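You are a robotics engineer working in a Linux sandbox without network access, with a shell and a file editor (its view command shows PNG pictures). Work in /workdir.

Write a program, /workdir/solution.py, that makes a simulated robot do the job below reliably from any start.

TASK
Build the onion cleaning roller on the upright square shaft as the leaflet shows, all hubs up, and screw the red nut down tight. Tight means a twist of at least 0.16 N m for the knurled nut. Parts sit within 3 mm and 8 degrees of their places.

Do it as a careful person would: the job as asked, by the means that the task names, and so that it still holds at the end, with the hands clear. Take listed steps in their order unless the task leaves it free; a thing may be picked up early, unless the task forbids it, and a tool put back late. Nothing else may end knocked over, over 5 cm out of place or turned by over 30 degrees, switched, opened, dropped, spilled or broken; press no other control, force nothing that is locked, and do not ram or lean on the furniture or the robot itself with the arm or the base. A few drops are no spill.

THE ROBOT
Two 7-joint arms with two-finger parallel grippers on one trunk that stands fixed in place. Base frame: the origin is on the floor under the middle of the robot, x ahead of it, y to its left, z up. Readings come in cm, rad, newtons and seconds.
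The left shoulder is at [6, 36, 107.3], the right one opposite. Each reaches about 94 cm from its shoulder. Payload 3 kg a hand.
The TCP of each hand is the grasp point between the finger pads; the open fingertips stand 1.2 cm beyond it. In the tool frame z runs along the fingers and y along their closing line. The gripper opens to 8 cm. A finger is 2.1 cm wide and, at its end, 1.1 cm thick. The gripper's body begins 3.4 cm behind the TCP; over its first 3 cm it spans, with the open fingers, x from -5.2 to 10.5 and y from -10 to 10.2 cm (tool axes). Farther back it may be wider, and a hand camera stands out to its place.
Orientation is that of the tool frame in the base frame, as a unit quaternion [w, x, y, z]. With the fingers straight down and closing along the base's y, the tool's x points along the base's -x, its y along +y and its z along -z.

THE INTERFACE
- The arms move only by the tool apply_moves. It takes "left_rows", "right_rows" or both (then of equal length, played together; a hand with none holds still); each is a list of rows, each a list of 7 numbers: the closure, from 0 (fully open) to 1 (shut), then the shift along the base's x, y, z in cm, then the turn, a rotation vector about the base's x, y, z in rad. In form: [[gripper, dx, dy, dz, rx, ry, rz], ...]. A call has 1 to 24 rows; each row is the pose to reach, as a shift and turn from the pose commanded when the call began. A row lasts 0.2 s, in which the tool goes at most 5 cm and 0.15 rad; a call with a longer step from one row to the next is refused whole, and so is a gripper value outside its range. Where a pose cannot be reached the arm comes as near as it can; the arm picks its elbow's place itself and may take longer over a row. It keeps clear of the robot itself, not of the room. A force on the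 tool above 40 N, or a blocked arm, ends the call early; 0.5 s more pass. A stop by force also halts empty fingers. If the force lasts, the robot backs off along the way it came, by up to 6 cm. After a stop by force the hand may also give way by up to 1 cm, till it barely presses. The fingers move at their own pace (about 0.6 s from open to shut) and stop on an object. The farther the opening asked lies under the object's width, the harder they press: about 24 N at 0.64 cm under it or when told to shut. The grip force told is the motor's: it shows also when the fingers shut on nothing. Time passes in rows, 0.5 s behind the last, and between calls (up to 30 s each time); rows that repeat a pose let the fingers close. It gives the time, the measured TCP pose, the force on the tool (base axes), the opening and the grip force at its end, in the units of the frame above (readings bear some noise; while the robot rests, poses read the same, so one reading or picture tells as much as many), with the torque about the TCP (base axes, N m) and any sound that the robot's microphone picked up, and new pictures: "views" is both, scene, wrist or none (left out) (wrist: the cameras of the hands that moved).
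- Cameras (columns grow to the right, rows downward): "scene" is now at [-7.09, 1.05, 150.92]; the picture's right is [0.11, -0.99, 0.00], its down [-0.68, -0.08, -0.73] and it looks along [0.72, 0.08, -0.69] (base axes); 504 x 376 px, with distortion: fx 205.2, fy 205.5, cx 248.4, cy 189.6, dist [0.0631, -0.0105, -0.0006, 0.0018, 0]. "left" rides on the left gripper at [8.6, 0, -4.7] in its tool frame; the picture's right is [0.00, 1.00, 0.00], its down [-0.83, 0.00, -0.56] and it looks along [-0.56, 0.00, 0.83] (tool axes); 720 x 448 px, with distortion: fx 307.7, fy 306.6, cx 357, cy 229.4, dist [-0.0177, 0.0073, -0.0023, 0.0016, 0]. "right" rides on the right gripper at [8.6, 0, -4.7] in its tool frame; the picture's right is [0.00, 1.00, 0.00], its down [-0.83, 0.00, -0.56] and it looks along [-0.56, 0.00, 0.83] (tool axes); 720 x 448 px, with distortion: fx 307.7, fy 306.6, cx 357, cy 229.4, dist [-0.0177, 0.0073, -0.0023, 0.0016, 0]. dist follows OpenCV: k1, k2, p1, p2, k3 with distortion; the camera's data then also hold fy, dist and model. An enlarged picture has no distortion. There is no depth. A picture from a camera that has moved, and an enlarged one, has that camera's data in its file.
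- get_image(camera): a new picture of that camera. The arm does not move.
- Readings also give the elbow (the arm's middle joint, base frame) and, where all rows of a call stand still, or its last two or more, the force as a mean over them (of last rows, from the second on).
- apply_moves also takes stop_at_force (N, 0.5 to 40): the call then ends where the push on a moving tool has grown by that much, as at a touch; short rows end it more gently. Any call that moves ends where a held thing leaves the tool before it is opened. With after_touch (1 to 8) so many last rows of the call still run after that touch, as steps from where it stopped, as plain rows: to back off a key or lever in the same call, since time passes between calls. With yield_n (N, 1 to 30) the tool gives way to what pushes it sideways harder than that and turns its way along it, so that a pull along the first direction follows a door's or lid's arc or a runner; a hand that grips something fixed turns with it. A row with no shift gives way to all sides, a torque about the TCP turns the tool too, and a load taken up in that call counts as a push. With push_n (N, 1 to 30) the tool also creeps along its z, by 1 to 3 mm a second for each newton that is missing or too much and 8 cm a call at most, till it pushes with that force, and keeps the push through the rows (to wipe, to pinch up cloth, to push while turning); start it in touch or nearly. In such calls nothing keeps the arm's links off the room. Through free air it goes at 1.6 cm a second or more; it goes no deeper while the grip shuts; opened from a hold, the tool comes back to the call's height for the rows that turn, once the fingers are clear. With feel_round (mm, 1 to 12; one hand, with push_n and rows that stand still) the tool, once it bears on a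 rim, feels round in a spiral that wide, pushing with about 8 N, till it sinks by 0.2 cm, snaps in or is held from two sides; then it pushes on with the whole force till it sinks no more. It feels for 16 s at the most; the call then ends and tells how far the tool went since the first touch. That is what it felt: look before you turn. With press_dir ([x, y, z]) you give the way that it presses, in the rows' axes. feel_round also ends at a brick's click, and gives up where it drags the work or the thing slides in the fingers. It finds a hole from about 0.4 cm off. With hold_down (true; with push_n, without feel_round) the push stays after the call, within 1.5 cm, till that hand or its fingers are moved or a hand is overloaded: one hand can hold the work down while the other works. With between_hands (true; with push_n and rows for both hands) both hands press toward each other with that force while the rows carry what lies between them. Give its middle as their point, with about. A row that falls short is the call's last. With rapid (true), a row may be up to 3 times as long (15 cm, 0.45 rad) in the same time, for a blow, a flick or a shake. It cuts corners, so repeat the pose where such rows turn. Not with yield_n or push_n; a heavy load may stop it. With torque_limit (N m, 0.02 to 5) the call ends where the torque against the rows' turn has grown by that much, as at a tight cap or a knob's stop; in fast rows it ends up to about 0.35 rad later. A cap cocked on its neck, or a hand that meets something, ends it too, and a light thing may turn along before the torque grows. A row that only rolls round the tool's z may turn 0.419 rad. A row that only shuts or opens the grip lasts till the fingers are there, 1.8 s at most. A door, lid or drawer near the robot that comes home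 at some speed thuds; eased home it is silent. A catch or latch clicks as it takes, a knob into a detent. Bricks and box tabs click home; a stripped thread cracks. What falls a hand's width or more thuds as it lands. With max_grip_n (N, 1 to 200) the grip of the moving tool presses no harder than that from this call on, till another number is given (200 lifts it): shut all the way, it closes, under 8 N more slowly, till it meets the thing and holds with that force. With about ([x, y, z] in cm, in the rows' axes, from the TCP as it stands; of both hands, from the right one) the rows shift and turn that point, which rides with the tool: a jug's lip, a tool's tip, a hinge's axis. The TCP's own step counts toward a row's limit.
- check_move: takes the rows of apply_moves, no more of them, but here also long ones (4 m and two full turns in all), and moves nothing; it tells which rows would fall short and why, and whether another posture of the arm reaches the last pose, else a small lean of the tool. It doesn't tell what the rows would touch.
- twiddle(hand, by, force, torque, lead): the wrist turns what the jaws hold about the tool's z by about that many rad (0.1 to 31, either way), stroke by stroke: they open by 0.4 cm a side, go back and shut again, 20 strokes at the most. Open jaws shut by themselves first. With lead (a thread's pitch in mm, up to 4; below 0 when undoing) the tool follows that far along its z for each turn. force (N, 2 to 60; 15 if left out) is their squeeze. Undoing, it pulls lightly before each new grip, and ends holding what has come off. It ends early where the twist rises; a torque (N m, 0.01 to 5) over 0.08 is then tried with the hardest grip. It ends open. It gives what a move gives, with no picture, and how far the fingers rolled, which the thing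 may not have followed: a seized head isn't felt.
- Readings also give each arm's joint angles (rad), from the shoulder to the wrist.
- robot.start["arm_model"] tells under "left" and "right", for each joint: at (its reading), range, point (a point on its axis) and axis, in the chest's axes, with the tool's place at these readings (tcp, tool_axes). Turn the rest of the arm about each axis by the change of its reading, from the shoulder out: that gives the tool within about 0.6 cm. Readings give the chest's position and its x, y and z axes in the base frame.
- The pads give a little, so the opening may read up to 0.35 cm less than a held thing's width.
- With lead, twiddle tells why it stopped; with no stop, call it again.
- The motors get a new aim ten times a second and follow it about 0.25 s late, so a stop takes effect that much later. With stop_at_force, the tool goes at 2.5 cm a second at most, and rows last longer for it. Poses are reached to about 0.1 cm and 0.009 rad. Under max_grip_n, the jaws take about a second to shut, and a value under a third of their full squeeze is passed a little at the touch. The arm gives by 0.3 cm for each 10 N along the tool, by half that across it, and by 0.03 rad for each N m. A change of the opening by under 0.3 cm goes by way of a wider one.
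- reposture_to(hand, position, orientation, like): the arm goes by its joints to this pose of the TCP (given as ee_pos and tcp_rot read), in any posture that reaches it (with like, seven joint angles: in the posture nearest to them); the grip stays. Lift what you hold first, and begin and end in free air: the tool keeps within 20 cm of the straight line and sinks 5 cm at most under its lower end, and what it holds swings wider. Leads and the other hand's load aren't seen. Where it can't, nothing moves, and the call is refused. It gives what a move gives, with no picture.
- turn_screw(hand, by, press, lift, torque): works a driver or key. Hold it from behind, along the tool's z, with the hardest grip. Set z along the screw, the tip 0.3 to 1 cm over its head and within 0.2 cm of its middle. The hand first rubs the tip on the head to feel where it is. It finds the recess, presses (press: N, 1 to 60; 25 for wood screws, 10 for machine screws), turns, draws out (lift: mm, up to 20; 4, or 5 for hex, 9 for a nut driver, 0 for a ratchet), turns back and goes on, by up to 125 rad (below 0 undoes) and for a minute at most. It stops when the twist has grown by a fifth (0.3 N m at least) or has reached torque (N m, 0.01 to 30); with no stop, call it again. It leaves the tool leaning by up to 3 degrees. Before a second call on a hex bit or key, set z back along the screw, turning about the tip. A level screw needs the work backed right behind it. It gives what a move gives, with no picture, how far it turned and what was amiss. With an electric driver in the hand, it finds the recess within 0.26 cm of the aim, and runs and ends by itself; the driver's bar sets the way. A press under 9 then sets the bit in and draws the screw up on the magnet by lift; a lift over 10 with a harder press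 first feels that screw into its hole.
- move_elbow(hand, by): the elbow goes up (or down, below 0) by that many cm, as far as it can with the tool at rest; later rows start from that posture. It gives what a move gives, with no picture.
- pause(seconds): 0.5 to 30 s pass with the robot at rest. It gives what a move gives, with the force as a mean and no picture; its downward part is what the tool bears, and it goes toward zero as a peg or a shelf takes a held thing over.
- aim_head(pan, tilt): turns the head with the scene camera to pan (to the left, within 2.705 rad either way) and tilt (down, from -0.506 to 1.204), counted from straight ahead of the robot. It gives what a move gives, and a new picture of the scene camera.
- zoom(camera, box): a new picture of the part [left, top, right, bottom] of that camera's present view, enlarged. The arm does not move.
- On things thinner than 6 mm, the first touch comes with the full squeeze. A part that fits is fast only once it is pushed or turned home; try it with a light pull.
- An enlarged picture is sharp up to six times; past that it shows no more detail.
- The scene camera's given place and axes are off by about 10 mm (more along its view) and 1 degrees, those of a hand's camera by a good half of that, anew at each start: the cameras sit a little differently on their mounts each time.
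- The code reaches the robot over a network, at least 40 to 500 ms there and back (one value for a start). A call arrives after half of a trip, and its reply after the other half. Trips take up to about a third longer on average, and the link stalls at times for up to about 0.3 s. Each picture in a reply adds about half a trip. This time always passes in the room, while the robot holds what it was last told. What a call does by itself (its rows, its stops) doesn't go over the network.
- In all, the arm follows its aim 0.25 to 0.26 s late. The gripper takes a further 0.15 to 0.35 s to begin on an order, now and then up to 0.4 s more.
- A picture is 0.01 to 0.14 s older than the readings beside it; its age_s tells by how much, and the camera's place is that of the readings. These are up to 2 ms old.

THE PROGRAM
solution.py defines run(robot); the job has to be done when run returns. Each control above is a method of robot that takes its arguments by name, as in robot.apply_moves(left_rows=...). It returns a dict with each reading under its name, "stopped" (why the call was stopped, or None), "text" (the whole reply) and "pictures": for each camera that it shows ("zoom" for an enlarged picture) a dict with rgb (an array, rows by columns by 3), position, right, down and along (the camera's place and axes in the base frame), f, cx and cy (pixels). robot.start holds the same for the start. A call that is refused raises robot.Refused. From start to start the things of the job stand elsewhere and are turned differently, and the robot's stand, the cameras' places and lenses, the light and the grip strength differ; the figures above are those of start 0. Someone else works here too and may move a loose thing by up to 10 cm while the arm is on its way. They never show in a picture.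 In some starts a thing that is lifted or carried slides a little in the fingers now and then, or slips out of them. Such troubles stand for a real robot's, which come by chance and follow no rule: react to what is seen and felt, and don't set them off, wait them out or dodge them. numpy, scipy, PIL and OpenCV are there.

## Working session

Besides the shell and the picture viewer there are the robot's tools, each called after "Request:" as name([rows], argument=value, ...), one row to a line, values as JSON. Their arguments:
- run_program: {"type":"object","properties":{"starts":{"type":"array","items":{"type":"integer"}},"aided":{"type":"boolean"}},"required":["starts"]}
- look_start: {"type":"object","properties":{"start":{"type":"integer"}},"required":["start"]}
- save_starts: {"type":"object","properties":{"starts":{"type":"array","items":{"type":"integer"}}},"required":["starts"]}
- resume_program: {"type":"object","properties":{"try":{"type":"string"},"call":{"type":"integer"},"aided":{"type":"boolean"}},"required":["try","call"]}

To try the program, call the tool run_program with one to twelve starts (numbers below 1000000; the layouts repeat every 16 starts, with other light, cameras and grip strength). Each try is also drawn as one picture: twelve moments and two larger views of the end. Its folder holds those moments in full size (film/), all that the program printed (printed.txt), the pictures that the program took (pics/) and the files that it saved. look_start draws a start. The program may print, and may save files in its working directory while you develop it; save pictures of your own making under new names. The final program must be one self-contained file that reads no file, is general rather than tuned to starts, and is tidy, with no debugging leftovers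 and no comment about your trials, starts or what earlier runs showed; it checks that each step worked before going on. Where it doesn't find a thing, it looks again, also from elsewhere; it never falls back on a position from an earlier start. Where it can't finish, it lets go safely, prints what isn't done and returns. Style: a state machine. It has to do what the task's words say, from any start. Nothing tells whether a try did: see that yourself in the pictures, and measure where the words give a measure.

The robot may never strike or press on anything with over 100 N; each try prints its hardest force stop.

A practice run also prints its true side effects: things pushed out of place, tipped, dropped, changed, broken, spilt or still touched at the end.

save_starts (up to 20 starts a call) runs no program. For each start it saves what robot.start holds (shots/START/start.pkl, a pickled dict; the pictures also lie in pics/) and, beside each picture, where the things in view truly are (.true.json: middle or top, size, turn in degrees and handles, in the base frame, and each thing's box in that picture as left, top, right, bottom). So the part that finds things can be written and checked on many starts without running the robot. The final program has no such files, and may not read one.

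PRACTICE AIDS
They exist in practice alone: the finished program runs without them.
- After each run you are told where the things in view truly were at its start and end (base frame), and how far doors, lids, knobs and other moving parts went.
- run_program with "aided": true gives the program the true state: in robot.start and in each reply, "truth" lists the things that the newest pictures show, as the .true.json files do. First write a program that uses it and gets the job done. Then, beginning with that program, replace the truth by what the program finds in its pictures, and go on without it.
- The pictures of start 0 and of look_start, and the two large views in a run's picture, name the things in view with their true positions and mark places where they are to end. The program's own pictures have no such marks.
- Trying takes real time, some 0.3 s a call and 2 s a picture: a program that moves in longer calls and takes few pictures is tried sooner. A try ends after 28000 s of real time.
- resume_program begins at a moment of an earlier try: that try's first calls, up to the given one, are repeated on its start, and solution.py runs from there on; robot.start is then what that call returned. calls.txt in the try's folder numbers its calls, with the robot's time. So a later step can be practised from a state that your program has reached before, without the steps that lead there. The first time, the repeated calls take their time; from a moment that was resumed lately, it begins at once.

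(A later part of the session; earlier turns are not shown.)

```bash
cd /workdir; cat src/20_parts.py src/50_hand.py
```

```text
# ----------------------------------------------------------------------------- finding parts

@dataclass(eq=False)
class Part:
    """A loose part; place is the middle of its lower face. Its axes are known once it is measured."""
    kind: Kind
    place: np.ndarray
    score: float = 0.0
    axes: np.ndarray = None

    @property
    def axis(self):
        return UP if self.axes is None else self.axes[:, 2]

    @property
    def hub_down(self):
        return self.axis[2] < 0

    @property
    def tilt(self):
        """The turn by which it lies off the level."""
        return turn(np.cross(UP, self.axis) * np.sign(self.axis[2]))

    def lies_like(self, other):
        return np.linalg.norm(self.place - other.place) < 0.8 and self.axis @ other.axis > np.cos(0.1)


def colour_maps(tint):
    """How much each point has each colour of the kit, from its log colours against the table's."""
    bright, yellow = tint.mean(-1), yellowness(tint)
    red = tint[..., 0] - tint[..., 1]
    plain = ramp(np.abs(yellow), 0.3, 0.15) * ramp(np.abs(red), 0.22, 0.12)
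    return {
        "blue": ramp(-yellow, 0.25, 0.5),
        "yellow": ramp(yellow, 0.3, 0.55) * ramp(red / np.maximum(yellow, 0.1), 0.9, 0.6),
        "red": ramp(red, 0.15, 0.35) * ramp(red / np.maximum(yellow, 0.1), 0.7, 1.1),
        "dark": ramp(-bright, 0.3, 0.55) * ramp(np.abs(yellow), 0.4, 0.25) * ramp(red, 0.3, 0.2),
        "pale": plain * ramp(bright, -0.55, -0.35),
    }


def table_colour(view, centre):
    """The table's log colour round a point, or the picture's own where that is out of view."""
    points = level_grid(centre, 13, 0.5)
    colours = view.sample(points)[view.shows(points) & (np.abs(points - centre).max(-1) > 6.2)]
    if len(colours) < 40:
        colours = view.log[::4, ::4].reshape(-1, 3)
    return np.median(colours[colours.mean(1) >= np.percentile(colours.mean(1), 40)], 0)


def part_scores(tint, shown, step):
    """For each kind, a map of how well a part with its middle at each point fits the colours."""
    bright = tint.mean(-1)
    dim = np.where(shown, -bright, np.median(-bright[shown]) if shown.any() else 0)
    shade = cv2.medianBlur(np.uint8(np.clip(dim, 0, 0.35) * 500), int(13 / step) | 1) / np.float32(500)
    maps = {name: value * shown for name, value in colour_maps(tint + shade[..., None]).items()}

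    def mean(name, inner, outer):
        return ring_mean(maps[name], inner, outer, step)

    def alone(radius):
        return ramp(mean("pale", radius + 0.7, radius + 1.4), 0.3, 0.6)

    def star(colour):
        arms = mean(colour, 2.9, 3.7)
        return ((mean(colour, 1.1, 2.3) - mean(colour, 4.6, 5.4) - mean(colour, 0, 0.4) / 8)
                * ramp(arms, 0.12, 0.25) * ramp(arms, 0.95, 0.8) * alone(4.1))

    sectors = []
    for angle in np.arange(12) * np.pi / 6:
        def shifted(radius):
            warp = np.array([[1, 0, radius * np.cos(angle) / step],
                             [0, 1, radius * np.sin(angle) / step]])
            return cv2.warpAffine(bright, warp, bright.shape[::-1])
        sectors.append(shifted(1.25) - (shifted(0.6) + shifted(2.0)) / 2)
    white_ring = np.sort(sectors, 0)[1:7].mean(0)
    return {
        BLUE: star("blue"),
        YELLOW: star("yellow"),
        PULLEY: (mean("yellow", 1.2, 2.4) - 2.5 * mean("yellow", 3.1, 3.9)) * alone(2.6),
        FLANGE: (mean("dark", 0, 3.0) - mean("dark", 3.3, 4.0)) * alone(2.9),
        NUT: (mean("red", 0.55, 1.3) - 2 * mean("red", 1.9, 2.6)) * alone(1.6),
        BEARING: 1.2 * (mean("red", 1.35, 1.7) - 1.5 * mean("red", 0, 1.0)
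                        - mean("red", 2.3, 3.0)) * alone(2.1),
        SPACER: (white_ring / (np.abs(white_ring) + 0.06) * alone(1.5)
                 * ramp(mean("pale", 1.05, 1.45), 0.6, 0.9)),
    }


def find_parts(view, room, centre, half, opening):
    """The loose parts that a picture shows on the table within half of centre."""
    step = 0.15
    grid = level_grid(np.r_[centre[:2], room.table + 1.2], half + 6, step)
    tint = view.sample(grid) - table_colour(view, room.inward(centre, 5))
    shown = (view.shows(grid) & ~room.hidden(view.place, grid)
             & (view.sample(grid, np.uint8(view.fingers(opening))) == 0))
    found = []
    for kind, score in part_scores(tint, shown, step).items():
        while score.max() > 0.62:
            spot = grid[peak(score)]
            place = spot + (spot - view.place) * (1.2 - kind.waist) / (view.place[2] - spot[2])
            if np.abs(place - centre)[:2].max() < half:
                found.append(Part(kind, np.r_[place[:2], room.table], score.max()))
            score = score * (np.linalg.norm(grid - spot, axis=-1) > 1.6 * kind.radius)
    return distinct(found)


def distinct(parts, older=()):
    """The best of each group of sightings that would overlap; older ones give way to all others."""
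    kept = []
    for part in [*sorted(parts, key=lambda part: -part.score), *older]:
        if all(np.linalg.norm(part.place - other.place) > 0.6 * (part.kind.radius + other.kind.radius)
               for other in kept):
            kept.append(part)
    return kept


def colour_share(view, room, kind, place):
    """How much of the near side of its top face has the part's colour, were it at this place."""
    toward = view.place - place
    angles = np.arctan2(toward[1], toward[0]) + np.linspace(-1.6, 1.6, 21)
    ring = place + np.c_[kind.face * np.cos(angles), kind.face * np.sin(angles), kind.height + 0 * angles]
    tint = view.sample(ring[None]) - table_colour(view, room.foot)
    return colour_maps(tint)[kind.colour].mean()


# ----------------------------------------------------------------------------- measuring parts

STAR_ARM = np.array([(0.92, -1.76), (1.68, -2.15), (2.61, -2.40), (3.46, -2.27), (3.65, -2.07),
                     (3.61, -1.85), (2.77, -1.60), (2.22, -1.30), (1.80, -0.91)])


def edge(corners, height, face, hole=False, spacing=0.22):
    """Rows of point, tangent, face normal and wall normal along an anticlockwise level outline."""
    rows = []
    for start, end in zip(corners[:-1], corners[1:]):
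        length = np.linalg.norm(end - start)
        along = (end - start) / length
        wall = np.zeros(2) if hole else np.array([along[1], -along[0]])
        count = max(1, round(length / spacing))
        for share in (np.arange(count) + 0.5) / count:
            rows.append([np.r_[start + share * (end - start), height], np.r_[along, 0],
                         face * UP, np.r_[wall, 0]])
    return rows


def circle(radius, height, face, hole=False):
    angles = np.linspace(0, 2 * np.pi, 41)
    return edge(radius * np.c_[np.cos(angles), np.sin(angles)], height, face, hole, spacing=9)


def square_hole(height):
    corners = CORNERS[[0, 1, 2, 3, 0], :2] * 0.765
    return edge(corners, height, 1, True, 0.11) + edge(corners, 0, -1, True, 0.11)


def star_edges():
    rows = square_hole(1.8) + circle(1.575, 1.8, 1)
    for angle in np.arange(8) * np.pi / 4:
        arm = STAR_ARM @ turn_z(angle)[:2, :2].T
        rows += edge(arm, 0.8, 1, spacing=0.5) + edge(arm, 0, -1, spacing=0.5)
    return rows


OUTLINES = {kind: np.array(rows, np.float32) for kind, rows in {
    BEARING: (circle(2.02, 1.2, 1) + circle(2.04, 0, -1) + circle(1.75, 1.2, 1, True)
              + circle(1.26, 1.2, 1, True) + circle(1.04, 1.2, 1, True)),
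    FLANGE: square_hole(1.3) + circle(1.5, 1.3, 1) + circle(2.88, 0.33, 1) + circle(2.87, 0, -1),
    BLUE: star_edges(),
    YELLOW: star_edges(),
    SPACER: circle(1.46, 1.1, 1) + circle(1.45, 0, -1) + circle(1.04, 1.1, 1, True),
    PULLEY: square_hole(1.6) + circle(2.56, 1.6, 1) + circle(2.55, 0, -1),
    NUT: circle(1.49, 1.6, 1) + circle(1.48, 0.5, -1) + circle(0.42, 1.6, 1, True),
}.items()}


def edge_map(view, blur, hidden):
    """The picture's edge tensor at a blur in pixels, scaled to steps of log colour."""
    smooth = cv2.GaussianBlur(view.log, (0, 0), blur)
    scale = np.hypot(blur, 1.2) * 2.5 / 8
    across, down = (cv2.Sobel(smooth, -1, *order) * scale for order in ((1, 0), (0, 1)))
    tensor = np.stack([(across * across - down * down).mean(-1), (2 * across * down).mean(-1)], -1)
    return (tensor * (~hidden)[..., None]).astype(np.float32)


def edge_scores(view, tensor, kind, places, axes):
    """How well the outline lies on the picture's edges, for many poses of a part."""
    eye = np.einsum("nji,nj->ni", axes, view.place - places).astype(np.float32)
    point, tangent, face, wall = np.moveaxis(OUTLINES[kind], 1, 0)
    visible = np.zeros((len(places), len(point)), bool)
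    for normal in (face, wall):
        visible |= eye @ normal.T > np.sum(point * normal, -1) + 0.1
    to_world = np.swapaxes(axes, 1, 2)
    pixel = view.project(point @ to_world + places[:, None])
    along = view.project((point + 0.02 * tangent) @ to_world + places[:, None]) - pixel
    along /= np.linalg.norm(along, axis=-1, keepdims=True) + 1e-9
    value = cv2.remap(tensor, pixel.astype(np.float32), None, cv2.INTER_LINEAR)
    step = np.sqrt(np.maximum(value[..., 0] * (along[..., 1] ** 2 - along[..., 0] ** 2)
                              - value[..., 1] * 2 * along[..., 0] * along[..., 1], 0))
    return np.sum(step / (step + 0.12) * visible, 1) / np.maximum(visible.sum(1), 1)


def fit_part(view, kind, place, axes, spread, frame=np.eye(3), hidden=None):
    """Finds a part's pose near a guess by laying its outline on the picture's edges.

    spread bounds the shifts along the frame's axes, the tilts about its x and y and the spin
    about the part's own axis. Returns the middle of its underside, its axes and the score.
    """
    random = np.random.default_rng(0)
    spread = np.asarray(spread, float) * np.r_[np.ones(5), kind.square]
    hidden = np.zeros(view.log.shape[:2], bool) if hidden is None else hidden
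    pixels_per_cm = view.focal[0] / np.linalg.norm(view.place - place)
    middle = place + axes[:, 2] * kind.height / 2

    def poses(guesses):
        turned = turn(guesses[:, 3:5] @ frame[:, :2].T) @ axes @ turn_z(guesses[:, 5])
        return middle + guesses[:, :3] @ frame.T - turned[:, :, 2] * kind.height / 2, turned

    guesses = random.uniform(-1, 1, (4000, 6)) * spread
    for blur in (0.1, 0.08, 0.06, 0.045, 0.035, 0.028, 0.022, 0.018, 0.015, 0.015, 0.015, 0.015):
        tensor = edge_map(view, max(blur * pixels_per_cm, 0.7), hidden)
        scores = edge_scores(view, tensor, kind, *poses(guesses))
        best = guesses[np.argsort(-scores)[:40]]
        pick = random.integers(0, 40, (3, 500))
        jitter = random.normal(0, blur, (500, 6)) * [0.5, 0.5, 0.5, 0.25, 0.25, 0.3]
        stride = (best[pick[1]] - best[pick[2]]) * random.uniform(0, 0.7, (500, 1))
        guesses = np.r_[best, best[pick[0] // 2] + stride + jitter]
        guesses[:, :5] = np.clip(guesses[:, :5], -spread[:5], spread[:5])
        guesses[:, 5] *= kind.square
    places, turned = poses(best[:1])
    return places[0], turned[0], scores.max()


def measure_loose(view, room, part, hidden):
    """Measures a loose part: flat and hub up or, after a fall, propped on something or hub down.

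    Tells whether its outline was found.
    """
    kind, spot, fits = part.kind, np.r_[part.place[:2], room.table], []
    crowded = room.clutter_distance(spot + UP / 2, part) < kind.radius
    for axes in (np.eye(3), DOWN) if kind in (FLANGE, *STARS) else (np.eye(3),):
        flipped = kind.height * (axes is DOWN)
        for lift, play, tilt in ((0.0, 0.9, 0.0), (0.6, 1.2, 0.4)):
            place, turned, score = fit_part(view, kind, spot + UP * (lift + flipped), axes,
                                            (play, play, lift, tilt, tilt, np.pi / 4), hidden=hidden)
            doubt = 0.04 * lift + 0.11 * (axes is DOWN)     # the rarer lays have to fit clearly better
            fits.append((score - doubt, score, place + flipped * turned[:, 2], turned))
            _, score, part.place, part.axes = max(fits, key=lambda fit: fit[0])
            if score > 0.52 and (lift or not crowded):
                return True
    return False
# ----------------------------------------------------------------------------- one hand

class Hand:
    """Moves one hand and takes its pictures."""

    def __init__(self, robot, name):
        self.robot, self.name = robot, name
        self.arm = Arm(robot.start, name)
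        self.mount = np.zeros(6)
        self.shaft = None       # the shaft's foot and yaw as this hand's camera measured them
        self.closure = 0.0
        self.pose = np.zeros(6)     # as commanded
        self.read(robot.start)
        self.reset()

    def read(self, reply):
        w, x, y, z = reply[f"{self.name}_tcp_rot"]
        axes = Rotation.from_quat([x, y, z, w]).as_matrix()
        self.measured = pose_of(reply[f"{self.name}_ee_pos"], axes, self.pose[3])
        self.joints = np.array(reply[f"{self.name}_joint angles"], float)
        self.opening = reply[f"{self.name}_gripper_width"]

    def reset(self):
        """Takes the measured pose for the commanded one."""
        self.pose, self.readings = self.measured, 1

    def imagined(self, pose, joints):
        """This hand as it would stand at a pose, in a posture near the given one."""
        hand = copy(self)
        for _ in range(3):
            joints = self.arm.toward(joints[None], pose[None])[0]
        hand.pose, hand.joints = pose, joints
        return hand

    def yaws(self, step):
        """Yaws that span the range of the wrist's last joint."""
        sense = np.sign(self.arm.forward(self.joints[None])[3][0, 6, 2])
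        middle = round(sense * (self.arm.limits[6].mean() - self.joints[6]) / step)
        return self.pose[3] + step * (middle + np.arange(-round(3.6 / step), round(3.6 / step) + 1))

    def play(self, poses, **options):
        """Plays poses as rows; tells whether the last one was reached."""
        poses, start = np.array(poses), self.pose
        turns = rotation_vector(tool_axes(poses) @ tool_axes(start).T)
        rows = np.c_[np.full(len(poses), self.closure), poses[:, :3] - start[:3], turns]
        reply = self.robot.apply_moves(**{f"{self.name}_rows": rows.tolist()}, **options)
        self.pose = poses[-1]
        self.read(reply)
        reached = not reply["stopped"] and apart(self.measured, self.pose) < 0.8
        if reached:     # the mean of the arm's small errors corrects what is taken to be commanded
            self.readings = min(self.readings + 1, 8)
            self.pose = self.pose + (self.measured - self.pose) / self.readings
        else:
            self.reset()
        if "row's line" in (reply["stopped"] or ""):
            line = poses[-1] - start
            self.pose = start + line * ((self.measured - start)[:3] @ line[:3]) / (line[:3] @ line[:3])
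        return reached

    def follow(self, waypoints, stride=4.0, **options):
        """Goes through the waypoints in straight legs; tells whether it got to the last one."""
        left = [pose for pose, before in zip(waypoints, [self.pose, *waypoints])
                if apart(pose, before) > 0.05]
        while left:
            poses = []
            while left and len(poses) < 20:
                steps = leg(poses[-1] if poses else self.pose, left[0], stride, 0.135)
                if len(poses) + len(steps) <= 20:
                    steps.append(left.pop(0))
                poses = (poses + steps)[:20]
            poses += poses[-1:] * (0 if left or options else 2)     # lets the arm come to rest
            if not self.play(poses, **options):
                return False
        return True

    def unwind(self):
        """Brings the elbow back over the arm, with the tool staying where it is."""
        x, y, z, w = Rotation.from_matrix(tool_axes(self.pose)).as_quat()
        with suppress(self.robot.Refused):
            self.read(self.robot.reposture_to(hand=self.name, position=self.pose[:3].tolist(),
                                              orientation=[w, x, y, z], like=PLAIN_POSTURE))
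            self.reset()

    def aim_fingers(self, opening):
        """Sets the opening for the moves that follow."""
        self.closure = float(np.clip(1 - opening / OPENING, 0, 1))

    def set_fingers(self, opening):
        self.aim_fingers(opening)
        return self.play([self.pose])

    def look(self):
        return View(self.robot.get_image(camera=self.name)["pictures"][self.name], self.mount)

    def look_close(self, point, span):
        """An enlarged picture that shows span cm, top to bottom, round a point."""
        lens = self.robot.start["pictures"][self.name]
        size = np.array(np.shape(lens["rgb"])[1::-1])
        local = ((point - self.measured[:3]) @ tool_axes(self.measured) - CAMERA_PLACE) @ CAMERA_AXES
        local = (local - self.mount[:3]) @ turn(self.mount[3:])
        half = np.clip(span / 2 * lens["f"] / local[2], 38, size[1] / 2 - 2) * np.array([1.6, 1])
        middle = np.clip(local[:2] / local[2] * lens["f"] + [lens["cx"], lens["cy"]], half, size - half)
        box = np.r_[middle - half, middle + half].tolist()
        return View(self.robot.zoom(camera=self.name, box=box)["pictures"]["zoom"], self.mount)
```

```bash
cd /workdir; cat src/30_arm.py src/40_plan.py
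```

```text
# ----------------------------------------------------------------------------- the room and the arms

def box_distance(points, half):
    """Distance from points, given in a box's own frame, to the box."""
    beyond = np.abs(points) - half
    return np.linalg.norm(np.maximum(beyond, 0), axis=-1) + np.minimum(beyond.max(-1), 0)


def post_distance(points, foot, radius, height):
    """Distance from points to an upright cylinder."""
    local = points - foot
    return box_distance(np.stack([np.hypot(local[..., 0], local[..., 1]), local[..., 2]], -1),
                        np.array([radius, height]))


class Room:
    """What is known of the table: the shaft with its stack, the leaflet and the loose parts."""

    def __init__(self, foot, board):
        self.foot = foot
        self.yaw = board[3]
        self.board = board
        self.stack = SEAT
        self.stack_radius = 2.9
        self.parts = []

    @property
    def table(self):
        return self.foot[2]

    @property
    def axes(self):
        """The table's axes: those of the base plate, with the first pointing at the leaflet."""
        return turn_z(self.board[3] + wrap(self.yaw - self.board[3], np.pi / 2))

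    @property
    def back(self):
        """The level direction from the table's front to its back."""
        return self.axes[:, 0]

    @property
    def middle(self):
        return self.foot + 8 * self.back

    def inward(self, point, by):
        """A point moved toward the table's middle."""
        offset = self.middle - point
        return point + offset * by / max(np.linalg.norm(offset), by)

    def on_shaft(self, height):
        return self.foot + UP * height

    def board_frame(self):
        origin = board_points(self.board, 0.0, 0.0)
        across, up = (board_points(self.board, *unit) - origin for unit in np.eye(2))
        return origin + up * BOARD_LENGTH / 2, np.c_[across, up, np.cross(across, up)]

    def fixture_distance(self, points):
        """Distance from points to the shaft and what is on it."""
        return np.minimum(post_distance(points, self.foot, 1.0, STUD_TOP),
                          post_distance(points, self.foot, self.stack_radius, self.stack))

    def board_distance(self, points):
        """Distance from points to the leaflet, and to the wall taken to stand close behind it."""
        middle, axes = self.board_frame()
        half = np.array([BOARD_WIDTH / 2, BOARD_LENGTH / 2, 0.3])
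        behind = (points - self.board[:3]) @ self.back
        return np.minimum(box_distance((points - middle) @ axes + [0, 0, 0.3], half), 23 - behind)

    def clutter_distance(self, points, but=None):
        """Distance from points to the base plate and the loose parts."""
        distance = box_distance((points - self.foot) @ turn_z(self.yaw),
                                np.array([PLATE_HALF, PLATE_HALF, SCREW_TOP]))
        for part in self.parts:
            if part is not but:
                distance = np.minimum(distance, post_distance(points, part.place, part.kind.radius,
                                                              part.kind.height))
        return distance

    def room_round(self, places, part):
        """The room to spare round the part, were it to lie at these places."""
        points = np.c_[places[:, :2], np.full(len(places), self.table + 0.5)]
        return np.minimum(self.clutter_distance(points, part), self.board_distance(points)) - part.kind.radius

    def can_slide(self, part, shift):
        """Whether a shift takes the part to a free place, by no tighter way and no nearer an edge."""
        places = part.place + np.outer((0, 0.3, 0.65, 1), shift)
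        spans, spare = np.abs((places - self.middle) @ self.axes)[:, :2], self.room_round(places, part) - 0.5
        return (spare[-1] > 0 and spare.min() > min(spare[0] - 0.01, 0)
                and np.all(spans <= np.maximum(spans[0], WORK_AREA)))

    def hidden(self, eye, points):
        """Which points near the table lie on the base plate, or behind the leaflet or the stack."""
        covered = np.abs((points - self.foot) @ turn_z(self.yaw))[..., :2].max(-1) < 2.5
        middle, axes = self.board_frame()
        start, end = (eye - middle) @ axes, (points - middle) @ axes
        share = start[2] / np.where(start[2] == end[..., 2], 1e-9, start[2] - end[..., 2])
        crossing = start[:2] + share[..., None] * (end[..., :2] - start[:2])
        covered |= ((share > 0) & (share < 1.03)
                    & np.all(np.abs(crossing) < [BOARD_WIDTH / 2, BOARD_LENGTH / 2 + 0.5], -1))
        for height in np.arange(SEAT, min(STUD_TOP + 0.5, eye[2] - self.table - 1), 0.7):
            share = (self.table + height - eye[2]) / (points[..., 2:] - eye[2])
            crossing = eye + share * (points - eye) - self.foot
            radius = self.stack_radius + 0.3 if height < self.stack else 1.0
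            covered |= np.hypot(crossing[..., 0], crossing[..., 1]) < radius
        return covered


# Balls (x, y, z, radius) that cover the hand, in the tool frame.
HAND_BALLS = np.array(
    [(x, y, z, 3) for x in (-2.4, 2.4) for y in np.linspace(-7.1, 7.1, 6) for z in (-6.4, -9)]
    + [(0, y, z, r) for side in (-1, 1) for y, z, r in ((8.8 * side, -4.8, 1.4), (8 * side, -7.6, 3),
                                                        (6 * side, -12.5, 3.2))]
    + [(8.8, 0, -6.2, 2.1), (6.3, 0, -7.2, 1.2), (0, 0, -13, 5), (0, 0, -19.7, 5.6), (0, 0, -23.7, 6)], float)
# Balls (along the wrist's axis, along the forearm, radius) that cover the forearm, from the wrist.
FOREARM_BALLS = np.array([(0, 0, 6), (4, 0, 6), (8.5, 0, 6), (9.5, -5, 4.8), (9, -8, 4.8),
                          (8.5, -11, 4.8), (8, -14, 5), (5, -18, 5.6), (0, -22, 6.3), (0, -28, 6.3)], float)


def finger_balls(opening):
    """Balls that cover both fingers."""
    one = [(x, 0.55, z, 0.55) for x in (-0.6, 0, 0.6) for z in (0.65, -0.2)]
    one += [(0, 1.0, -1.3, 1.2), (0, 1.5, -2.6, 1.4)]
    return np.array([(x, side * (y + opening / 2), z, r) for x, y, z, r in one for side in (-1, 1)])


def part_balls(kind, place, axes):
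    """Balls that cover a part with this pose."""
    angles = np.arange(8) * np.pi / 4
    ring = np.c_[np.cos(angles), np.sin(angles), 0 * angles] * (kind.radius - 0.9)
    return np.c_[place + (ring + UP * kind.height / 2) @ axes.T, np.full(8, 1.0)]


class Arm:
    """One arm's kinematics, for many postures at a time."""

    def __init__(self, start, hand):
        model = start["arm_model"][hand]
        chest, origin = np.array(start["chest axes"]).T, np.array(start["chest position"])
        self.inward = 1.0 if hand == "right" else -1.0
        self.zero, self.limits = np.array(model["at"]), np.array(model["range"])
        self.points = np.array(model["point"]) @ chest.T + origin
        self.axes = np.array(model["axis"]) @ chest.T
        self.axes /= np.linalg.norm(self.axes, axis=1, keepdims=True)
        self.tcp = chest @ model["tcp"] + origin
        self.tool = Rotation.from_matrix(chest @ np.array(model["tool_axes"]).T).as_matrix()
        self.shoulder = self.points[1]

    def forward(self, joints):
        """The TCP, the tool's axes, and each joint's point and axis."""
        turns = turn(self.axes * (joints - self.zero)[..., None])
        rotation, shift = np.tile(np.eye(3), (len(joints), 1, 1)), np.zeros((len(joints), 3))
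        points, axes = [], []
        for index, (point, axis) in enumerate(zip(self.points, self.axes)):
            points.append(rotation @ point + shift)
            axes.append(rotation @ axis)
            rotation = rotation @ turns[:, index]
            shift = points[-1] - rotation @ point
        return rotation @ self.tcp + shift, rotation @ self.tool, np.stack(points, 1), np.stack(axes, 1)

    def toward(self, joints, poses):
        """The least joint motion toward poses, as the arm itself moves."""
        tcp, tool, points, axes = self.forward(joints)
        jacobian = np.concatenate([np.cross(axes, tcp[:, None] - points) / 100, axes], -1)
        error = np.c_[(poses[:, :3] - tcp) / 100,
                      rotation_vector(tool_axes(poses) @ np.swapaxes(tool, 1, 2))]
        normal = np.swapaxes(jacobian, 1, 2) @ jacobian + 1e-5 * np.eye(6)
        change = (jacobian @ np.linalg.solve(normal, error[..., None]))[..., 0]
        return joints + change / np.maximum(np.abs(change).max(1, keepdims=True) / 0.4, 1)

    def balls(self, joints, in_hand):
        """Centres and radii of the balls that cover the arm; in_hand come first."""
        tcp, tool, points, axes = self.forward(joints)
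        hand = np.r_[in_hand, HAND_BALLS]
        forearm = points[:, 4] - points[:, 3]
        along = axes[:, 4] * np.sign(np.sum(axes[:, 4] * forearm, -1, keepdims=True))
        centres = [tcp[:, None] + hand[:, :3] @ np.swapaxes(tool, 1, 2),
                   points[:, 4, None] + FOREARM_BALLS[:, :1] * self.inward * axes[:, 5, None]
                   + FOREARM_BALLS[:, 1:2] * along[:, None],
                   points[:, 3, None] + np.array([[-6], [0], [6]]) * axes[:, 3, None]]
        return np.concatenate(centres, 1), np.r_[hand[:, 3], FOREARM_BALLS[:, 2], 6.5, 6.5, 6.5]

    def slack(self, joints, poses):
        """How far the postures are from the joints' ends and from a stretched arm, in rad."""
        tcp = self.forward(joints)[0]
        ends = np.minimum(joints - self.limits[:, 0], self.limits[:, 1] - joints).min(1)
        reached = np.linalg.norm(tcp - poses[:, :3], axis=1) < 0.8
        return np.where(reached, np.minimum(ends - 0.12, joints[:, 3] - 0.62), -1.0)
# ----------------------------------------------------------------------------- planning

TRAVEL = STUD_TOP + 5.5     # the TCP's height over the table when it crosses the shaft
HOVER = 7.0                 # how far the hand stands off a part while it looks at it
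FINGER_GAP = 0.7            # between each open finger and the part
LEANS = (0.0, 0.15, 0.3, 0.45, 0.6, 0.75)
RIM_LEAN = 0.85             # the lean at which a hub-down part is taken up
TIP_LEAN, TIP_HEIGHT = -1.15, 8.5       # the lean and the TCP's height at which it is let go


def leg(start, end, stride, swing):
    """Evenly spaced poses from start, left out, to end, with steps of at most stride and swing."""
    change = end - start
    yaw, roll, lean = np.moveaxis(np.abs(change[..., 3:]), -1, 0)
    steps = max(np.linalg.norm(change[..., :3], axis=-1).max() / stride,
                np.hypot(yaw + lean, roll).max() / swing, 1)
    return [start + change * share for share in np.linspace(0, 1, int(np.ceil(steps)) + 1)[1:]]


def backed_off(poses, by):
    """Poses drawn back along the tool's own axis."""
    shift = tool_axes(poses)[..., 2] * by
    return poses - np.concatenate([shift, 0 * shift], -1)


def aloft(poses, height):
    """Poses lifted straight up to a height, where they lie under it."""
    lifted = np.array(poses, float)
    lifted[..., 2] = np.maximum(lifted[..., 2], height)
    return lifted


def grip_poses(part, yaws, leans):
    """Poses that hold a part by the fingertips, with their lowest corners just over its shoulder."""
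    tools, across = part.tilt @ leaning(yaws, leans), -0.9 * leans
    height = 0.2 + (FINGER_HALF - np.abs(across)) * np.abs(np.sin(leans))
    points = part.place + np.outer(height + (0 if part.hub_down else part.kind.shoulder), part.tilt[:, 2])
    tip = np.c_[across, 0 * across, FINGERTIP + 0 * across]
    return pose_of(points - np.einsum("nij,nj->ni", tools, tip), tools, yaws)


def rim_poses(part, yaws):
    """Poses that hold a hub-down part by its rim: a flange across its middle, a star by two arms."""
    x, y = part.axes[:2, :2] @ STAR_ARM[4]
    yaws = yaws - wrap(yaws - np.arctan2(y, x), np.pi / 4)
    poses = grip_poses(part, yaws, np.full(len(yaws), RIM_LEAN))
    poses[:, :2] += np.c_[np.cos(yaws), np.sin(yaws)] * (2.6 if part.kind in STARS else -0.3)
    return poses


def as_held(part, pose):
    """The part's place and upright axes in the tool frame, once the fingers have squared it up."""
    tool = tool_axes(pose)
    axes = tool.T @ (part.tilt if part.axes is None or part.hub_down else part.axes)
    return (part.place - pose[:3]) @ tool * [1, 0, 1], turn([axes[1, 2] / axes[2, 2], 0, 0]) @ axes


def drag_points(part, direction):
    """Where a fingertip may draw a part along: in its bore, or on a star's two foremost arms."""
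    points = [part.tilt[:, 2] * (part.kind.height - 0.4)]
    if part.kind in STARS and not part.hub_down:
        arms = turn_z(np.arange(8) * np.pi / 4) @ [2.95, -2.0, part.kind.shoulder - 0.2] @ part.axes.T
        points.extend(arms[np.argsort(arms @ direction)[-2:]])
    return part.place + points


def touch_poses(point, yaws, leans, sides):
    """Poses that set the edge of one open finger on a point."""
    tools = leaning(yaws, leans)
    tip = np.c_[0.15 - FINGER_HALF + 0 * sides, sides * (OPENING / 2 + 0.55), FINGERTIP + 0 * sides]
    return pose_of(point - np.einsum("nij,nj->ni", tools, tip), tools, yaws)


def viewpoints(points, yaws, tilts, aims, heights):
    """Poses whose camera, at heights over the points, sees them along aims in its own frame."""
    tools = turn(tilts) @ turn_z(yaws) @ DOWN
    rays = np.einsum("nij,nj->ni", tools @ CAMERA_AXES, aims)
    places = points + rays * (heights / np.minimum(rays[:, 2], -0.1))[:, None] - tools @ CAMERA_PLACE
    return pose_of(places, tools, yaws)


def information(poses, points):
    """What seeing the points from each pose tells of the camera's mount and of their own place."""
    tools = tool_axes(poses)
    axes = tools @ CAMERA_AXES
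    local = (points - (poses[:, :3] + tools @ CAMERA_PLACE)[:, None]) @ axes
    square = np.sum(local ** 2, -1)[..., None, None]
    across = (np.eye(3) - local[..., None] * local[..., None, :] / square) / np.sqrt(square)
    slopes = np.concatenate([across, np.cross(across, local[..., None, :]) / 10,
                             across @ np.swapaxes(axes, 1, 2)[:, None]], -1)
    return np.einsum("npij,npik->njk", slopes, slopes) / 3e-4 ** 2


def combinations(*choices):
    return tuple(grid.ravel() for grid in np.meshgrid(*choices))


class Rehearsal:
    """Plays many ways of one arm in thought, and drops those that are tight or out of reach."""

    def __init__(self, hand, room, idle, costs, board_gap):
        self.arm, self.room, self.idle, self.board_gap = hand.arm, room, idle, board_gap
        self.costs = np.array(costs, float)
        self.alive = np.arange(len(self.costs))
        self.joints = np.tile(hand.joints, (len(self.costs), 1))
        self.ways = [np.tile(hand.pose, (len(self.costs), 1))]
        self.least = np.full(len(self.costs), 1.5)
        self.floors = None

    def clearance(self, joints, in_hand, part, on_shaft):
        """The room to spare round each of the arm's balls; part is the one that it may touch."""
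        centres, radii = self.arm.balls(joints, in_hand)
        room, bulk = self.room, np.arange(len(radii)) >= len(in_hand)
        height = centres[..., 2] - room.table
        spare = np.where(bulk, height - 0.6, np.inf)
        spare = np.minimum(spare, room.board_distance(centres) - self.board_gap)
        spare = np.minimum(spare, np.linalg.norm(centres - self.idle, axis=-1) - 17)
        if not on_shaft:
            spare = np.minimum(spare, room.fixture_distance(centres) - 0.5)
        low = height - radii < 4
        spare[low] = np.minimum(spare[low], room.clutter_distance(centres[low], part) - 0.25)
        return spare - radii

    def margins(self, joints, poses, *what):
        return np.c_[self.clearance(joints, *what), 6 * self.arm.slack(joints, poses)]

    def go(self, poses, in_hand, part=None, on_shaft=False):
        """Adds a straight leg to each way; no way may get tighter than the arm stands now."""
        start, end = self.ways[-1], np.broadcast_to(poses, self.ways[-1].shape)
        self.ways.append(end)
        if not len(self.alive) or np.abs(end - start).max() < 1e-6:
            return self
        what = in_hand, part, on_shaft
        if self.floors is None:
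            self.floors = np.minimum(self.margins(self.joints[:1], start[:1], *what) - 0.1, 0)
        for step in leg(start, end, 3.5, 0.25):
            before, target = self.joints[self.alive], step[self.alive]
            joints = self.arm.toward(self.arm.toward(before, target), target)
            margins = self.margins(joints, target, *what)
            self.joints[self.alive] = joints
            self.costs[self.alive] += 0.15 * np.linalg.norm(joints - before, axis=1)
            self.least[self.alive] = np.minimum(self.least[self.alive], margins.min(1))
            self.alive = self.alive[np.all(margins > self.floors, 1)]
            if not len(self.alive):
                break
        return self

    def travel(self, poses, in_hand, part=None):
        """Adds a way to poses: straight where they are near, else over the shaft's height."""
        start, height = self.ways[-1], self.room.table + TRAVEL
        near = (apart(poses, start) < 5)[:, None]
        self.go(np.where(near, start, aloft(start, height)), in_hand, part)
        self.go(np.where(near, start, aloft(poses, height)), in_hand, part)
        return self.go(poses, in_hand, part)

    def ranked(self):
        """The ways that are left, the cheapest first, each as its waypoints and its last posture."""
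        for index in self.alive[np.argsort((self.costs - self.least)[self.alive])]:
            yield [poses[index] for poses in self.ways[1:]], self.joints[index]

    def best(self):
        """The waypoints of the cheapest way, or None."""
        return next((way for way, _ in self.ranked()), None)
```

```bash
cd /workdir; ls runs | tail -12; cat dev/sum.sh dev/lg.sh; dev/sum.sh 033_start142 | cut -c1-220 | head -80
```

```text
032_start120
032_start121
032_start126
032_start127
033_start122
033_start123
033_start124
033_start125
033_start142
033_start158
033_start174
033_start190
#!/bin/sh
# sum.sh RUN : condensed course of a try
for d in /workdir/runs/$1*; do
L=$d/log.txt; [ -f $L ] || continue
echo "== $d"
awk '/^ *[0-9]+ +[0-9.]+ [A-Z_]+ [0-9]/{s=substr($3,1,2); if($3=="SET_DOWN")s="SD"; if($3=="SET_NUT")s="SN"; a[$4]=a[$4] " " s; if(!($4 in t))t[$4]=$2} END{for(i=0;i<16;i++) if(a[i]!=" AP GR CA TH CH" && a[i]!="") printf "%d(%d):%s | ", i,t[i],a[i]; print ""}' $L
grep "stopped in\|Traceback\|Error" $L | grep -v "changed by as much\|it sank and bears" | sed 's/ e \[.*q \[[^]]*\]//' | cut -c1-230
grep "twiddle\|reposture" $L | sed 's/{.*}//' | cut -c1-110 | tr '\n' ';'; echo
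echo "touches: $(grep -c 'changed by as much' $L)"; cat $d/printed.txt | tail -3
done
#!/bin/sh
# lg.sh RUN FROM TO [moves]
awk -v a=$2 -v b=$3 '$1>=a && $1<=b' /workdir/runs/$1/log.txt | { if [ -n "$4" ]; then sed 's/ e \[[^]]*\]//; s/ q \[[^]]*\]//'; else grep -v "  move\|screws\|calibrate\|reposture"; fi; } | tr -s ' ' | sed 's/array//g' | cut -c1-${W:-170}
== /workdir/runs/033_start142
0(0): FI SU AP GR CA TH CH | 4(206): AP AP DR AP GR CA TH CH | 8(424): AP AP DR DR AP AP DR DR DR AP AP DR DR DR AP AP DR DR DR AP AP DR DR DR AP AP DR DR DR AP AP DR DR DR AP AP DR AP GR CA TH CH | 15(1513): AP GR CA SN
   2   13.7    reposture_to  None t: 13.7;  69  172.0    reposture_to  None t: 172.0; 160  431.6    reposture_to  None t: 431.6; 396 1520.6    reposture_to  None t: 1520.6; 412 1622.4    twiddle  None t: 1622.4 | fingers
touches: 9
calls 419 sim 1734.5 real 2041 cpu 639
```

```bash
cd /workdir; cat dev/debug.py; cat dev/mockall.sh; nproc
```

```text
# ---- DEBUG ----
import pickle as _pk, time as _time, traceback as _tb
np.set_printoptions(legacy="1.25", precision=2, suppress=True, linewidth=200)
_LOG = []; _TXT = open('log.txt', 'w'); _N = [0]; _T = [0.0]; _JOB = [None]; _TRUTH = [None]
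def _say(*a):
    print('%4d %6.1f' % (_N[0], _T[0]), *a, file=_TXT); _TXT.flush()
def _pack(view):
    p = dict(view.picture); p['png'] = cv2.imencode('.jpg', np.asarray(p.pop('rgb'), np.uint8), [1, 96])[1]; return p
_CMD = {}
def _meas(h, r):
    w, x, y, z = r[h + '_tcp_rot']; return np.array(r[h + '_ee_pos']), Rotation.from_quat([x, y, z, w]).as_matrix()
def _err(h, rows, r):
    p, R = _CMD[h]; m, M = _meas(h, r); row = np.array(rows[-1])
    if r['stopped'] and 'measured one' in r['stopped']: _CMD[h] = m, M
    elif r['stopped'] and "row's line" in r['stopped']:
        d = row[1:4] / np.linalg.norm(row[1:4]); _CMD[h] = p + d * ((m - p) @ d), R
    else: _CMD[h] = p + row[1:4], turn(row[4:]) @ R
    p, R = _CMD[h]
    return np.r_[m - p, np.degrees(rotation_vector(M @ R.T))]
class _Spy:
    def __init__(s, robot):
        for h in HANDS: _CMD[h] = _meas(h, robot.start)
        s.r = robot; s.start = robot.start; s.Refused = robot.Refused
    def __getattr__(s, name):
        def call(**kw):
            r = getattr(s.r, name)(**kw); _N[0] += 1; _T[0] = r.get('t', _T[0]) or _T[0]
            if r.get('truth'): _TRUTH[0] = r['truth']
            if name == 'apply_moves':
                h = 'left' if 'left_rows' in kw else 'right'
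                _say('   move', h, len(kw[h + '_rows']), {k: v for k, v in kw.items() if 'rows' not in k}, r[h + '_ee_pos'], 'e', _err(h, kw[h + '_rows'], r), 'F', r[h + '_wrist_force'], 'w', r[h + '_gripper_width'], 'q', np.array(r[h + '_joint angles']), r['stopped'] or '', r.get('heard') or '')
            elif name not in ('zoom', 'get_image'):
                for h in HANDS:
                    if kw.get('hand') == h: _CMD[h] = _meas(h, r)
                _say('  ', name, kw, r['stopped'], ' | '.join(l for l in r['text'].split('\n') if not l.startswith(('left', 'right', 'chest', 'head', 'truth')))[:300])
            return r
        return call
def _wrap(name):
    f = globals()[name]
    def g(*a, **k):
        t = _time.process_time(); r = f(*a, **k); job = _JOB[0]; dt = round(_time.process_time() - t, 1)
        e = dict(f=name, n=_N[0], step=job.step, state=job._state, truth=_TRUTH[0])
        if job.hand: e.update(hand=job.hand.name, mount=job.hand.mount.copy(), opening=job.hand.opening, foot=job.room.foot, yaw=job.room.yaw, board=job.room.board, stack=job.room.stack, stack_radius=job.room.stack_radius)
        if name == 'fit_part':
            e.update(pic=_pack(a[0]), kind=a[1].name, args=a[2:6], out=r); _LOG.append(e)
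            _say('  fit', a[1].name, 'place', r[0], 'moved', r[0] - a[2], 'turn', np.degrees(rotation_vector(r[1] @ a[3].T)), 'score %.2f' % r[2], dt)
        elif name == 'find_parts':
            e.update(pic=_pack(a[0]), args=a[2:], out=[(p.kind.name, p.place, p.score) for p in r]); _LOG.append(e)
            _say('  parts', [(p.kind.name.split()[0], *p.place[:2].round(1).tolist(), round(float(p.score), 2)) for p in r], dt)
        elif name == 'colour_share':
            _say('  colour', r)
        elif name == 'find_screws':
            e.update(pic=_pack(a[0]), args=a[1:], out=r); _LOG.append(e); _say('  screws', len(r))
        else: _say(' ', name, r, dt)
        return r
    globals()[name] = g
for _n in ('colour_share', 'fit_part', 'find_parts', 'find_screws', 'calibrate', 'find_board', 'find_plate'): _wrap(_n)
_CK = {}; _STOP = [99]
def _snap(job, name):
    r = job.room
    return _pk.dumps(dict(state=name, step=job.step, hand=job.hand.name, held=job.held,
        hands=[{k: v for k, v in h.__dict__.items() if k in ('mount', 'shaft', 'closure', 'pose')} for h in job.hands],
        room={k: v for k, v in r.__dict__.items() if k != 'parts'}, parts=[(p.kind.name, p.place, p.score) for p in r.parts],
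        extra={k: v for k, v in job.__dict__.items() if isinstance(v, np.ndarray)}))
def _state(name):
    f = getattr(Job, name)
    def g(self, *a):
        if name in ('approach', 'survey', 'carry', 'set_nut', 'tighten', 'check', 'thread', 'grip'): _CK[_N[0]] = _snap(self, name)
        if self.step >= _STOP[0]: raise SystemExit
        _JOB[0] = self; self._state = name; _say(name.upper(), self.step, STEPS[min(self.step, 15)].name); return f(self, *a)
    setattr(Job, name, g)
for _s in State:
    if hasattr(Job, _s.name.lower()): _state(_s.name.lower())
_best = Rehearsal.best
def _b(self):
    r = _best(self); _say('   plan', len(self.alive), '/', len(self.costs), r and (round(self.least[self.alive[np.argmin((self.costs - self.least)[self.alive])]], 2), r[-1])); return r
Rehearsal.best = _b
_run = run
def run(robot):
    t = _time.time()
    if 'arm_model' in robot.start:
        _pk.dump({**robot.start, 'pictures': {c: {**{k: v for k, v in p.items() if k != 'rgb'}, 'shape': p['rgb'].shape} for c, p in robot.start['pictures'].items()}}, open('first.pkl', 'wb'))
    try: _run(_Spy(robot))
    except SystemExit: pass
    except Exception: _tb.print_exc(); _say(_tb.format_exc())
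    finally:
        _pk.dump(_LOG, open('log.pkl', 'wb')); _pk.dump(_CK, open('ck.pkl', 'wb')); print('calls', _N[0], 'sim', _T[0], 'real', round(_time.time() - t), 'cpu', round(_time.process_time()))
#!/bin/sh
export OMP_NUM_THREADS=1 OPENBLAS_NUM_THREADS=1
cd /workdir/dev
printf '%s\n' "$@" | xargs -P2 -I{} sh -c 'timeout ${T:-500} python3 mock.py {} || echo "{} timeout"'
2
```

```bash
cd /workdir; W=200 dev/lg.sh 033_start142 158 330 | grep -v "plan 0 /" | grep -v " plan " | head -120
```

```text
 158 424.5 fit white spacer place [ 63.92 -17.41 86.45] moved [-0.03 0.06 -0.31] turn [0. 0. 0.] score 0.58 1.2
 158 424.5 colour 1.0
 158 424.5 APPROACH 8 yellow star
 161 433.4 APPROACH 8 yellow star
 161 433.4 DRAG 8 yellow star
 164 442.2 parts [('yellow', 92.8, -43.6, 0.93)] 0.4
 164 442.2 fit yellow star place [ 92.8 -43.58 74.06] moved [-0.02 0.01 0. ] turn [0. 0. 1.22] score 0.80 2.9
 164 442.2 DRAG 8 yellow star
 166 475.8 parts [('blue', 91.9, -25.3, 0.89)] 0.3
 166 475.8 fit blue star place [ 91.94 -25.22 74.06] moved [0.02 0.09 0. ] turn [ 0. 0. 18.33] score 0.72 3.0
 176 519.9 parts [('blue', 84.9, -21.3, 0.87)] 0.3
 176 519.9 APPROACH 8 yellow star
 179 531.4 APPROACH 8 yellow star
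 179 531.4 DRAG 8 yellow star
 182 540.1 parts [('yellow', 92.8, -43.6, 0.93)] 0.3
 182 540.1 fit yellow star place [ 92.81 -43.56 74.06] moved [0.01 0.03 0. ] turn [0. 0. 1.2] score 0.80 2.8
 182 540.1 DRAG 8 yellow star
 183 540.1 parts [('yellow', 92.8, -43.6, 0.93)] 0.4
 183 540.1 fit yellow star place [ 92.81 -43.55 74.06] moved [0.01 0.03 0. ] turn [0. 0. 1.14] score 0.80 3.2
 183 540.1 DRAG 8 yellow star
 184 540.1 parts [('yellow', 92.8, -43.6, 0.93)] 0.3
 184 540.1 fit yellow star place [ 92.81 -43.56 74.06] moved [0. 0.03 0. ] turn [0. 0. 1.18] score 0.80 2.6
 192 639.5 parts [('yellow', 92.8, -43.7, 0.93)] 0.3
 192 639.5 APPROACH 8 yellow star
 195 650.9 APPROACH 8 yellow star
 195 650.9 DRAG 8 yellow star
 198 659.7 parts [('yellow', 92.8, -43.6, 0.93)] 0.3
 198 659.7 fit yellow star place [ 92.81 -43.56 74.06] moved [-0. 0. 0.] turn [0. 0. 1.14] score 0.80 2.3
 198 659.7 DRAG 8 yellow star
 199 659.7 parts [('yellow', 92.8, -43.6, 0.93)] 0.2
 199 659.7 fit yellow star place [ 92.81 -43.56 74.06] moved [-0. 0. 0.] turn [0. 0. 1.13] score 0.80 2.1
 199 659.7 DRAG 8 yellow star
 200 659.7 parts [('yellow', 92.8, -43.6, 0.93)] 0.3
 200 659.7 fit yellow star place [ 92.81 -43.56 74.06] moved [-0. 0. 0.] turn [0. 0. 1.22] score 0.80 2.3
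 208 747.0 parts [('yellow', 92.8, -43.7, 0.93)] 0.3
 208 747.0 APPROACH 8 yellow star
 211 758.1 APPROACH 8 yellow star
 211 758.1 DRAG 8 yellow star
 214 766.8 parts [('yellow', 92.8, -43.7, 0.93)] 0.3
 214 766.8 fit yellow star place [ 92.8 -43.58 74.06] moved [-0.02 0.14 0. ] turn [0. 0. 1.11] score 0.80 2.6
 214 766.8 DRAG 8 yellow star
 215 766.8 parts [('yellow', 92.8, -43.7, 0.93)] 0.4
 215 766.8 fit yellow star place [ 92.8 -43.58 74.06] moved [-0.02 0.14 0. ] turn [0. 0. 1.07] score 0.80 2.9
 215 766.8 DRAG 8 yellow star
 216 766.8 parts [('yellow', 92.8, -43.7, 0.93)] 0.3
 216 766.8 fit yellow star place [ 92.8 -43.58 74.06] moved [-0.02 0.14 0. ] turn [0. 0. 1.1] score 0.80 2.5
 224 867.6 parts [('yellow', 92.8, -43.6, 0.93)] 0.3
 224 867.6 APPROACH 8 yellow star
 227 878.7 APPROACH 8 yellow star
 227 878.7 DRAG 8 yellow star
 230 887.0 parts [('yellow', 92.8, -43.6, 0.93)] 0.3
 230 887.0 fit yellow star place [ 92.81 -43.56 74.06] moved [-0.01 0.02 0. ] turn [0. 0. 1.17] score 0.80 2.2
 230 887.0 DRAG 8 yellow star
 231 887.0 parts [('yellow', 92.8, -43.6, 0.93)] 0.3
 231 887.0 fit yellow star place [ 92.81 -43.56 74.06] moved [-0. 0.02 0. ] turn [0. 0. 1.2] score 0.80 2.3
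 231 887.0 DRAG 8 yellow star
 232 887.0 parts [('yellow', 92.8, -43.6, 0.93)] 0.3
 232 887.0 fit yellow star place [ 92.81 -43.57 74.06] moved [-0. 0.02 0. ] turn [0. 0. 1.13] score 0.80 2.2
 240 971.8 parts [('yellow', 92.8, -43.7, 0.93)] 0.4
 240 971.8 APPROACH 8 yellow star
 243 983.2 APPROACH 8 yellow star
 243 983.2 DRAG 8 yellow star
 246 991.6 parts [('yellow', 92.8, -43.6, 0.93)] 0.3
 246 991.6 fit yellow star place [ 92.8 -43.54 74.06] moved [-0.01 0.03 0. ] turn [0. 0. 1.18] score 0.80 2.2
 246 991.6 DRAG 8 yellow star
 247 991.6 parts [('yellow', 92.8, -43.6, 0.93)] 0.3
 247 991.6 fit yellow star place [ 92.8 -43.54 74.06] moved [-0.02 0.03 0. ] turn [0. 0. 1.09] score 0.80 2.5
 247 991.6 DRAG 8 yellow star
 248 991.6 parts [('yellow', 92.8, -43.6, 0.93)] 0.3
 248 991.6 fit yellow star place [ 92.8 -43.54 74.06] moved [-0.02 0.03 0. ] turn [0. 0. 1.15] score 0.80 2.4
 256 1088.5 parts [('yellow', 92.8, -43.7, 0.93)] 0.3
 256 1088.5 APPROACH 8 yellow star
 259 1099.5 APPROACH 8 yellow star
 259 1099.5 DRAG 8 yellow star
 262 1108.1 parts [('yellow', 92.8, -43.7, 0.93)] 0.2
 262 1108.1 fit yellow star place [ 92.8 -43.57 74.06] moved [-0.01 0.13 0. ] turn [0. 0. 1.14] score 0.80 2.3
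 262 1108.1 DRAG 8 yellow star
 263 1108.1 parts [('yellow', 92.8, -43.7, 0.93)] 0.3
 263 1108.1 fit yellow star place [ 92.8 -43.57 74.06] moved [-0.01 0.13 0. ] turn [0. 0. 1.16] score 0.80 2.2
 263 1108.1 DRAG 8 yellow star
 264 1108.1 parts [('yellow', 92.8, -43.7, 0.93)] 0.3
 264 1108.1 fit yellow star place [ 92.8 -43.57 74.06] moved [-0.01 0.13 0. ] turn [0. 0. 1.13] score 0.80 2.3
 274 1210.5 parts [('yellow', 90.1, -36.0, 0.93)] 0.3
 274 1210.5 APPROACH 8 yellow star
 277 1222.0 APPROACH 8 yellow star
 277 1222.0 DRAG 8 yellow star
 280 1230.2 parts [('yellow', 90.1, -36.0, 0.93)] 0.3
 280 1230.2 fit yellow star place [ 90.15 -35.97 74.06] moved [0. 0.04 0. ] turn [0. 0. 0.49] score 0.81 2.4
 290 1275.7 parts [('yellow', 83.3, -32.0, 0.92)] 0.3
 290 1275.7 APPROACH 8 yellow star
 293 1284.1 parts [('yellow', 83.2, -31.8, 0.88)] 0.3
 293 1284.1 fit yellow star place [ 83.27 -32.09 74.06] moved [ 0.11 -0.26 0. ] turn [0. 0. 0.63] score 0.75 2.7
 293 1284.1 GRIP 8 yellow star
 297 1294.4 CARRY 8 yellow star
 299 1299.2 fit yellow star place [ 63.79 -17.46 100.89] moved [-0.09 0.04 0.13] turn [0.05 0.48 0.33] score 0.50 2.1
 299 1299.2 THREAD 8 yellow star
 303 1309.6 CHECK 8 yellow star
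 305 1311.5 fit yellow star place [ 63.99 -17.53 87.61] moved [ 0.04 -0.06 -0.26] turn [0. 0. 0.15] score 0.58 2.0
 305 1311.5 colour 1.0
 305 1311.5 APPROACH 9 white spacer
 307 1319.6 parts [('knurled', 36.0, -25.8, 1.0), ('white', 37.4, -17.7, 0.93), ('white', 31.7, -10.9, 0.93), ('ball', 43.7, -17.9, 0.8)] 0.2
 307 1319.6 fit white spacer place [ 37.28 -17.74 74.06] moved [-0.08 -0. 0. ] turn [0. 0. 0.] score 0.80 1.1
 307 1319.6 GRIP 9 white spacer
 311 1328.1 CARRY 9 white spacer
 313 1332.9 fit white spacer place [ 63.81 -17.67 101. ] moved [-0.04 -0.08 0.3 ] turn [ 0.12 0.61 -0.08] score 0.53 1.0
 313 1332.9 THREAD 9 white spacer
 317 1342.1 CHECK 9 white spacer
 319 1343.9 fit white spacer place [ 63.89 -17.53 89.23] moved [-0.06 -0.06 -0.43] turn [0. 0. 0.] score 0.52 0.9
 319 1343.9 colour 0.88556165
 319 1343.9 APPROACH 10 blue star
 322 1353.5 parts [('blue', 84.9, -21.3, 0.88)] 0.2
 322 1353.5 fit blue star place [ 84.89 -21.24 74.06] moved [0.02 0.05 0. ] turn [ 0. 0. 15.9] score 0.73 2.3
 322 1353.5 GRIP 10 blue star
 326 1363.1 CARRY 10 blue star
 328 1368.3 fit blue star place [ 63.99 -17.55 100.8 ] moved [-0.02 0.03 0.17] turn [-0.36 -0.23 0.19] score 0.55 1.9
 328 1368.3 THREAD 10 blue star
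```

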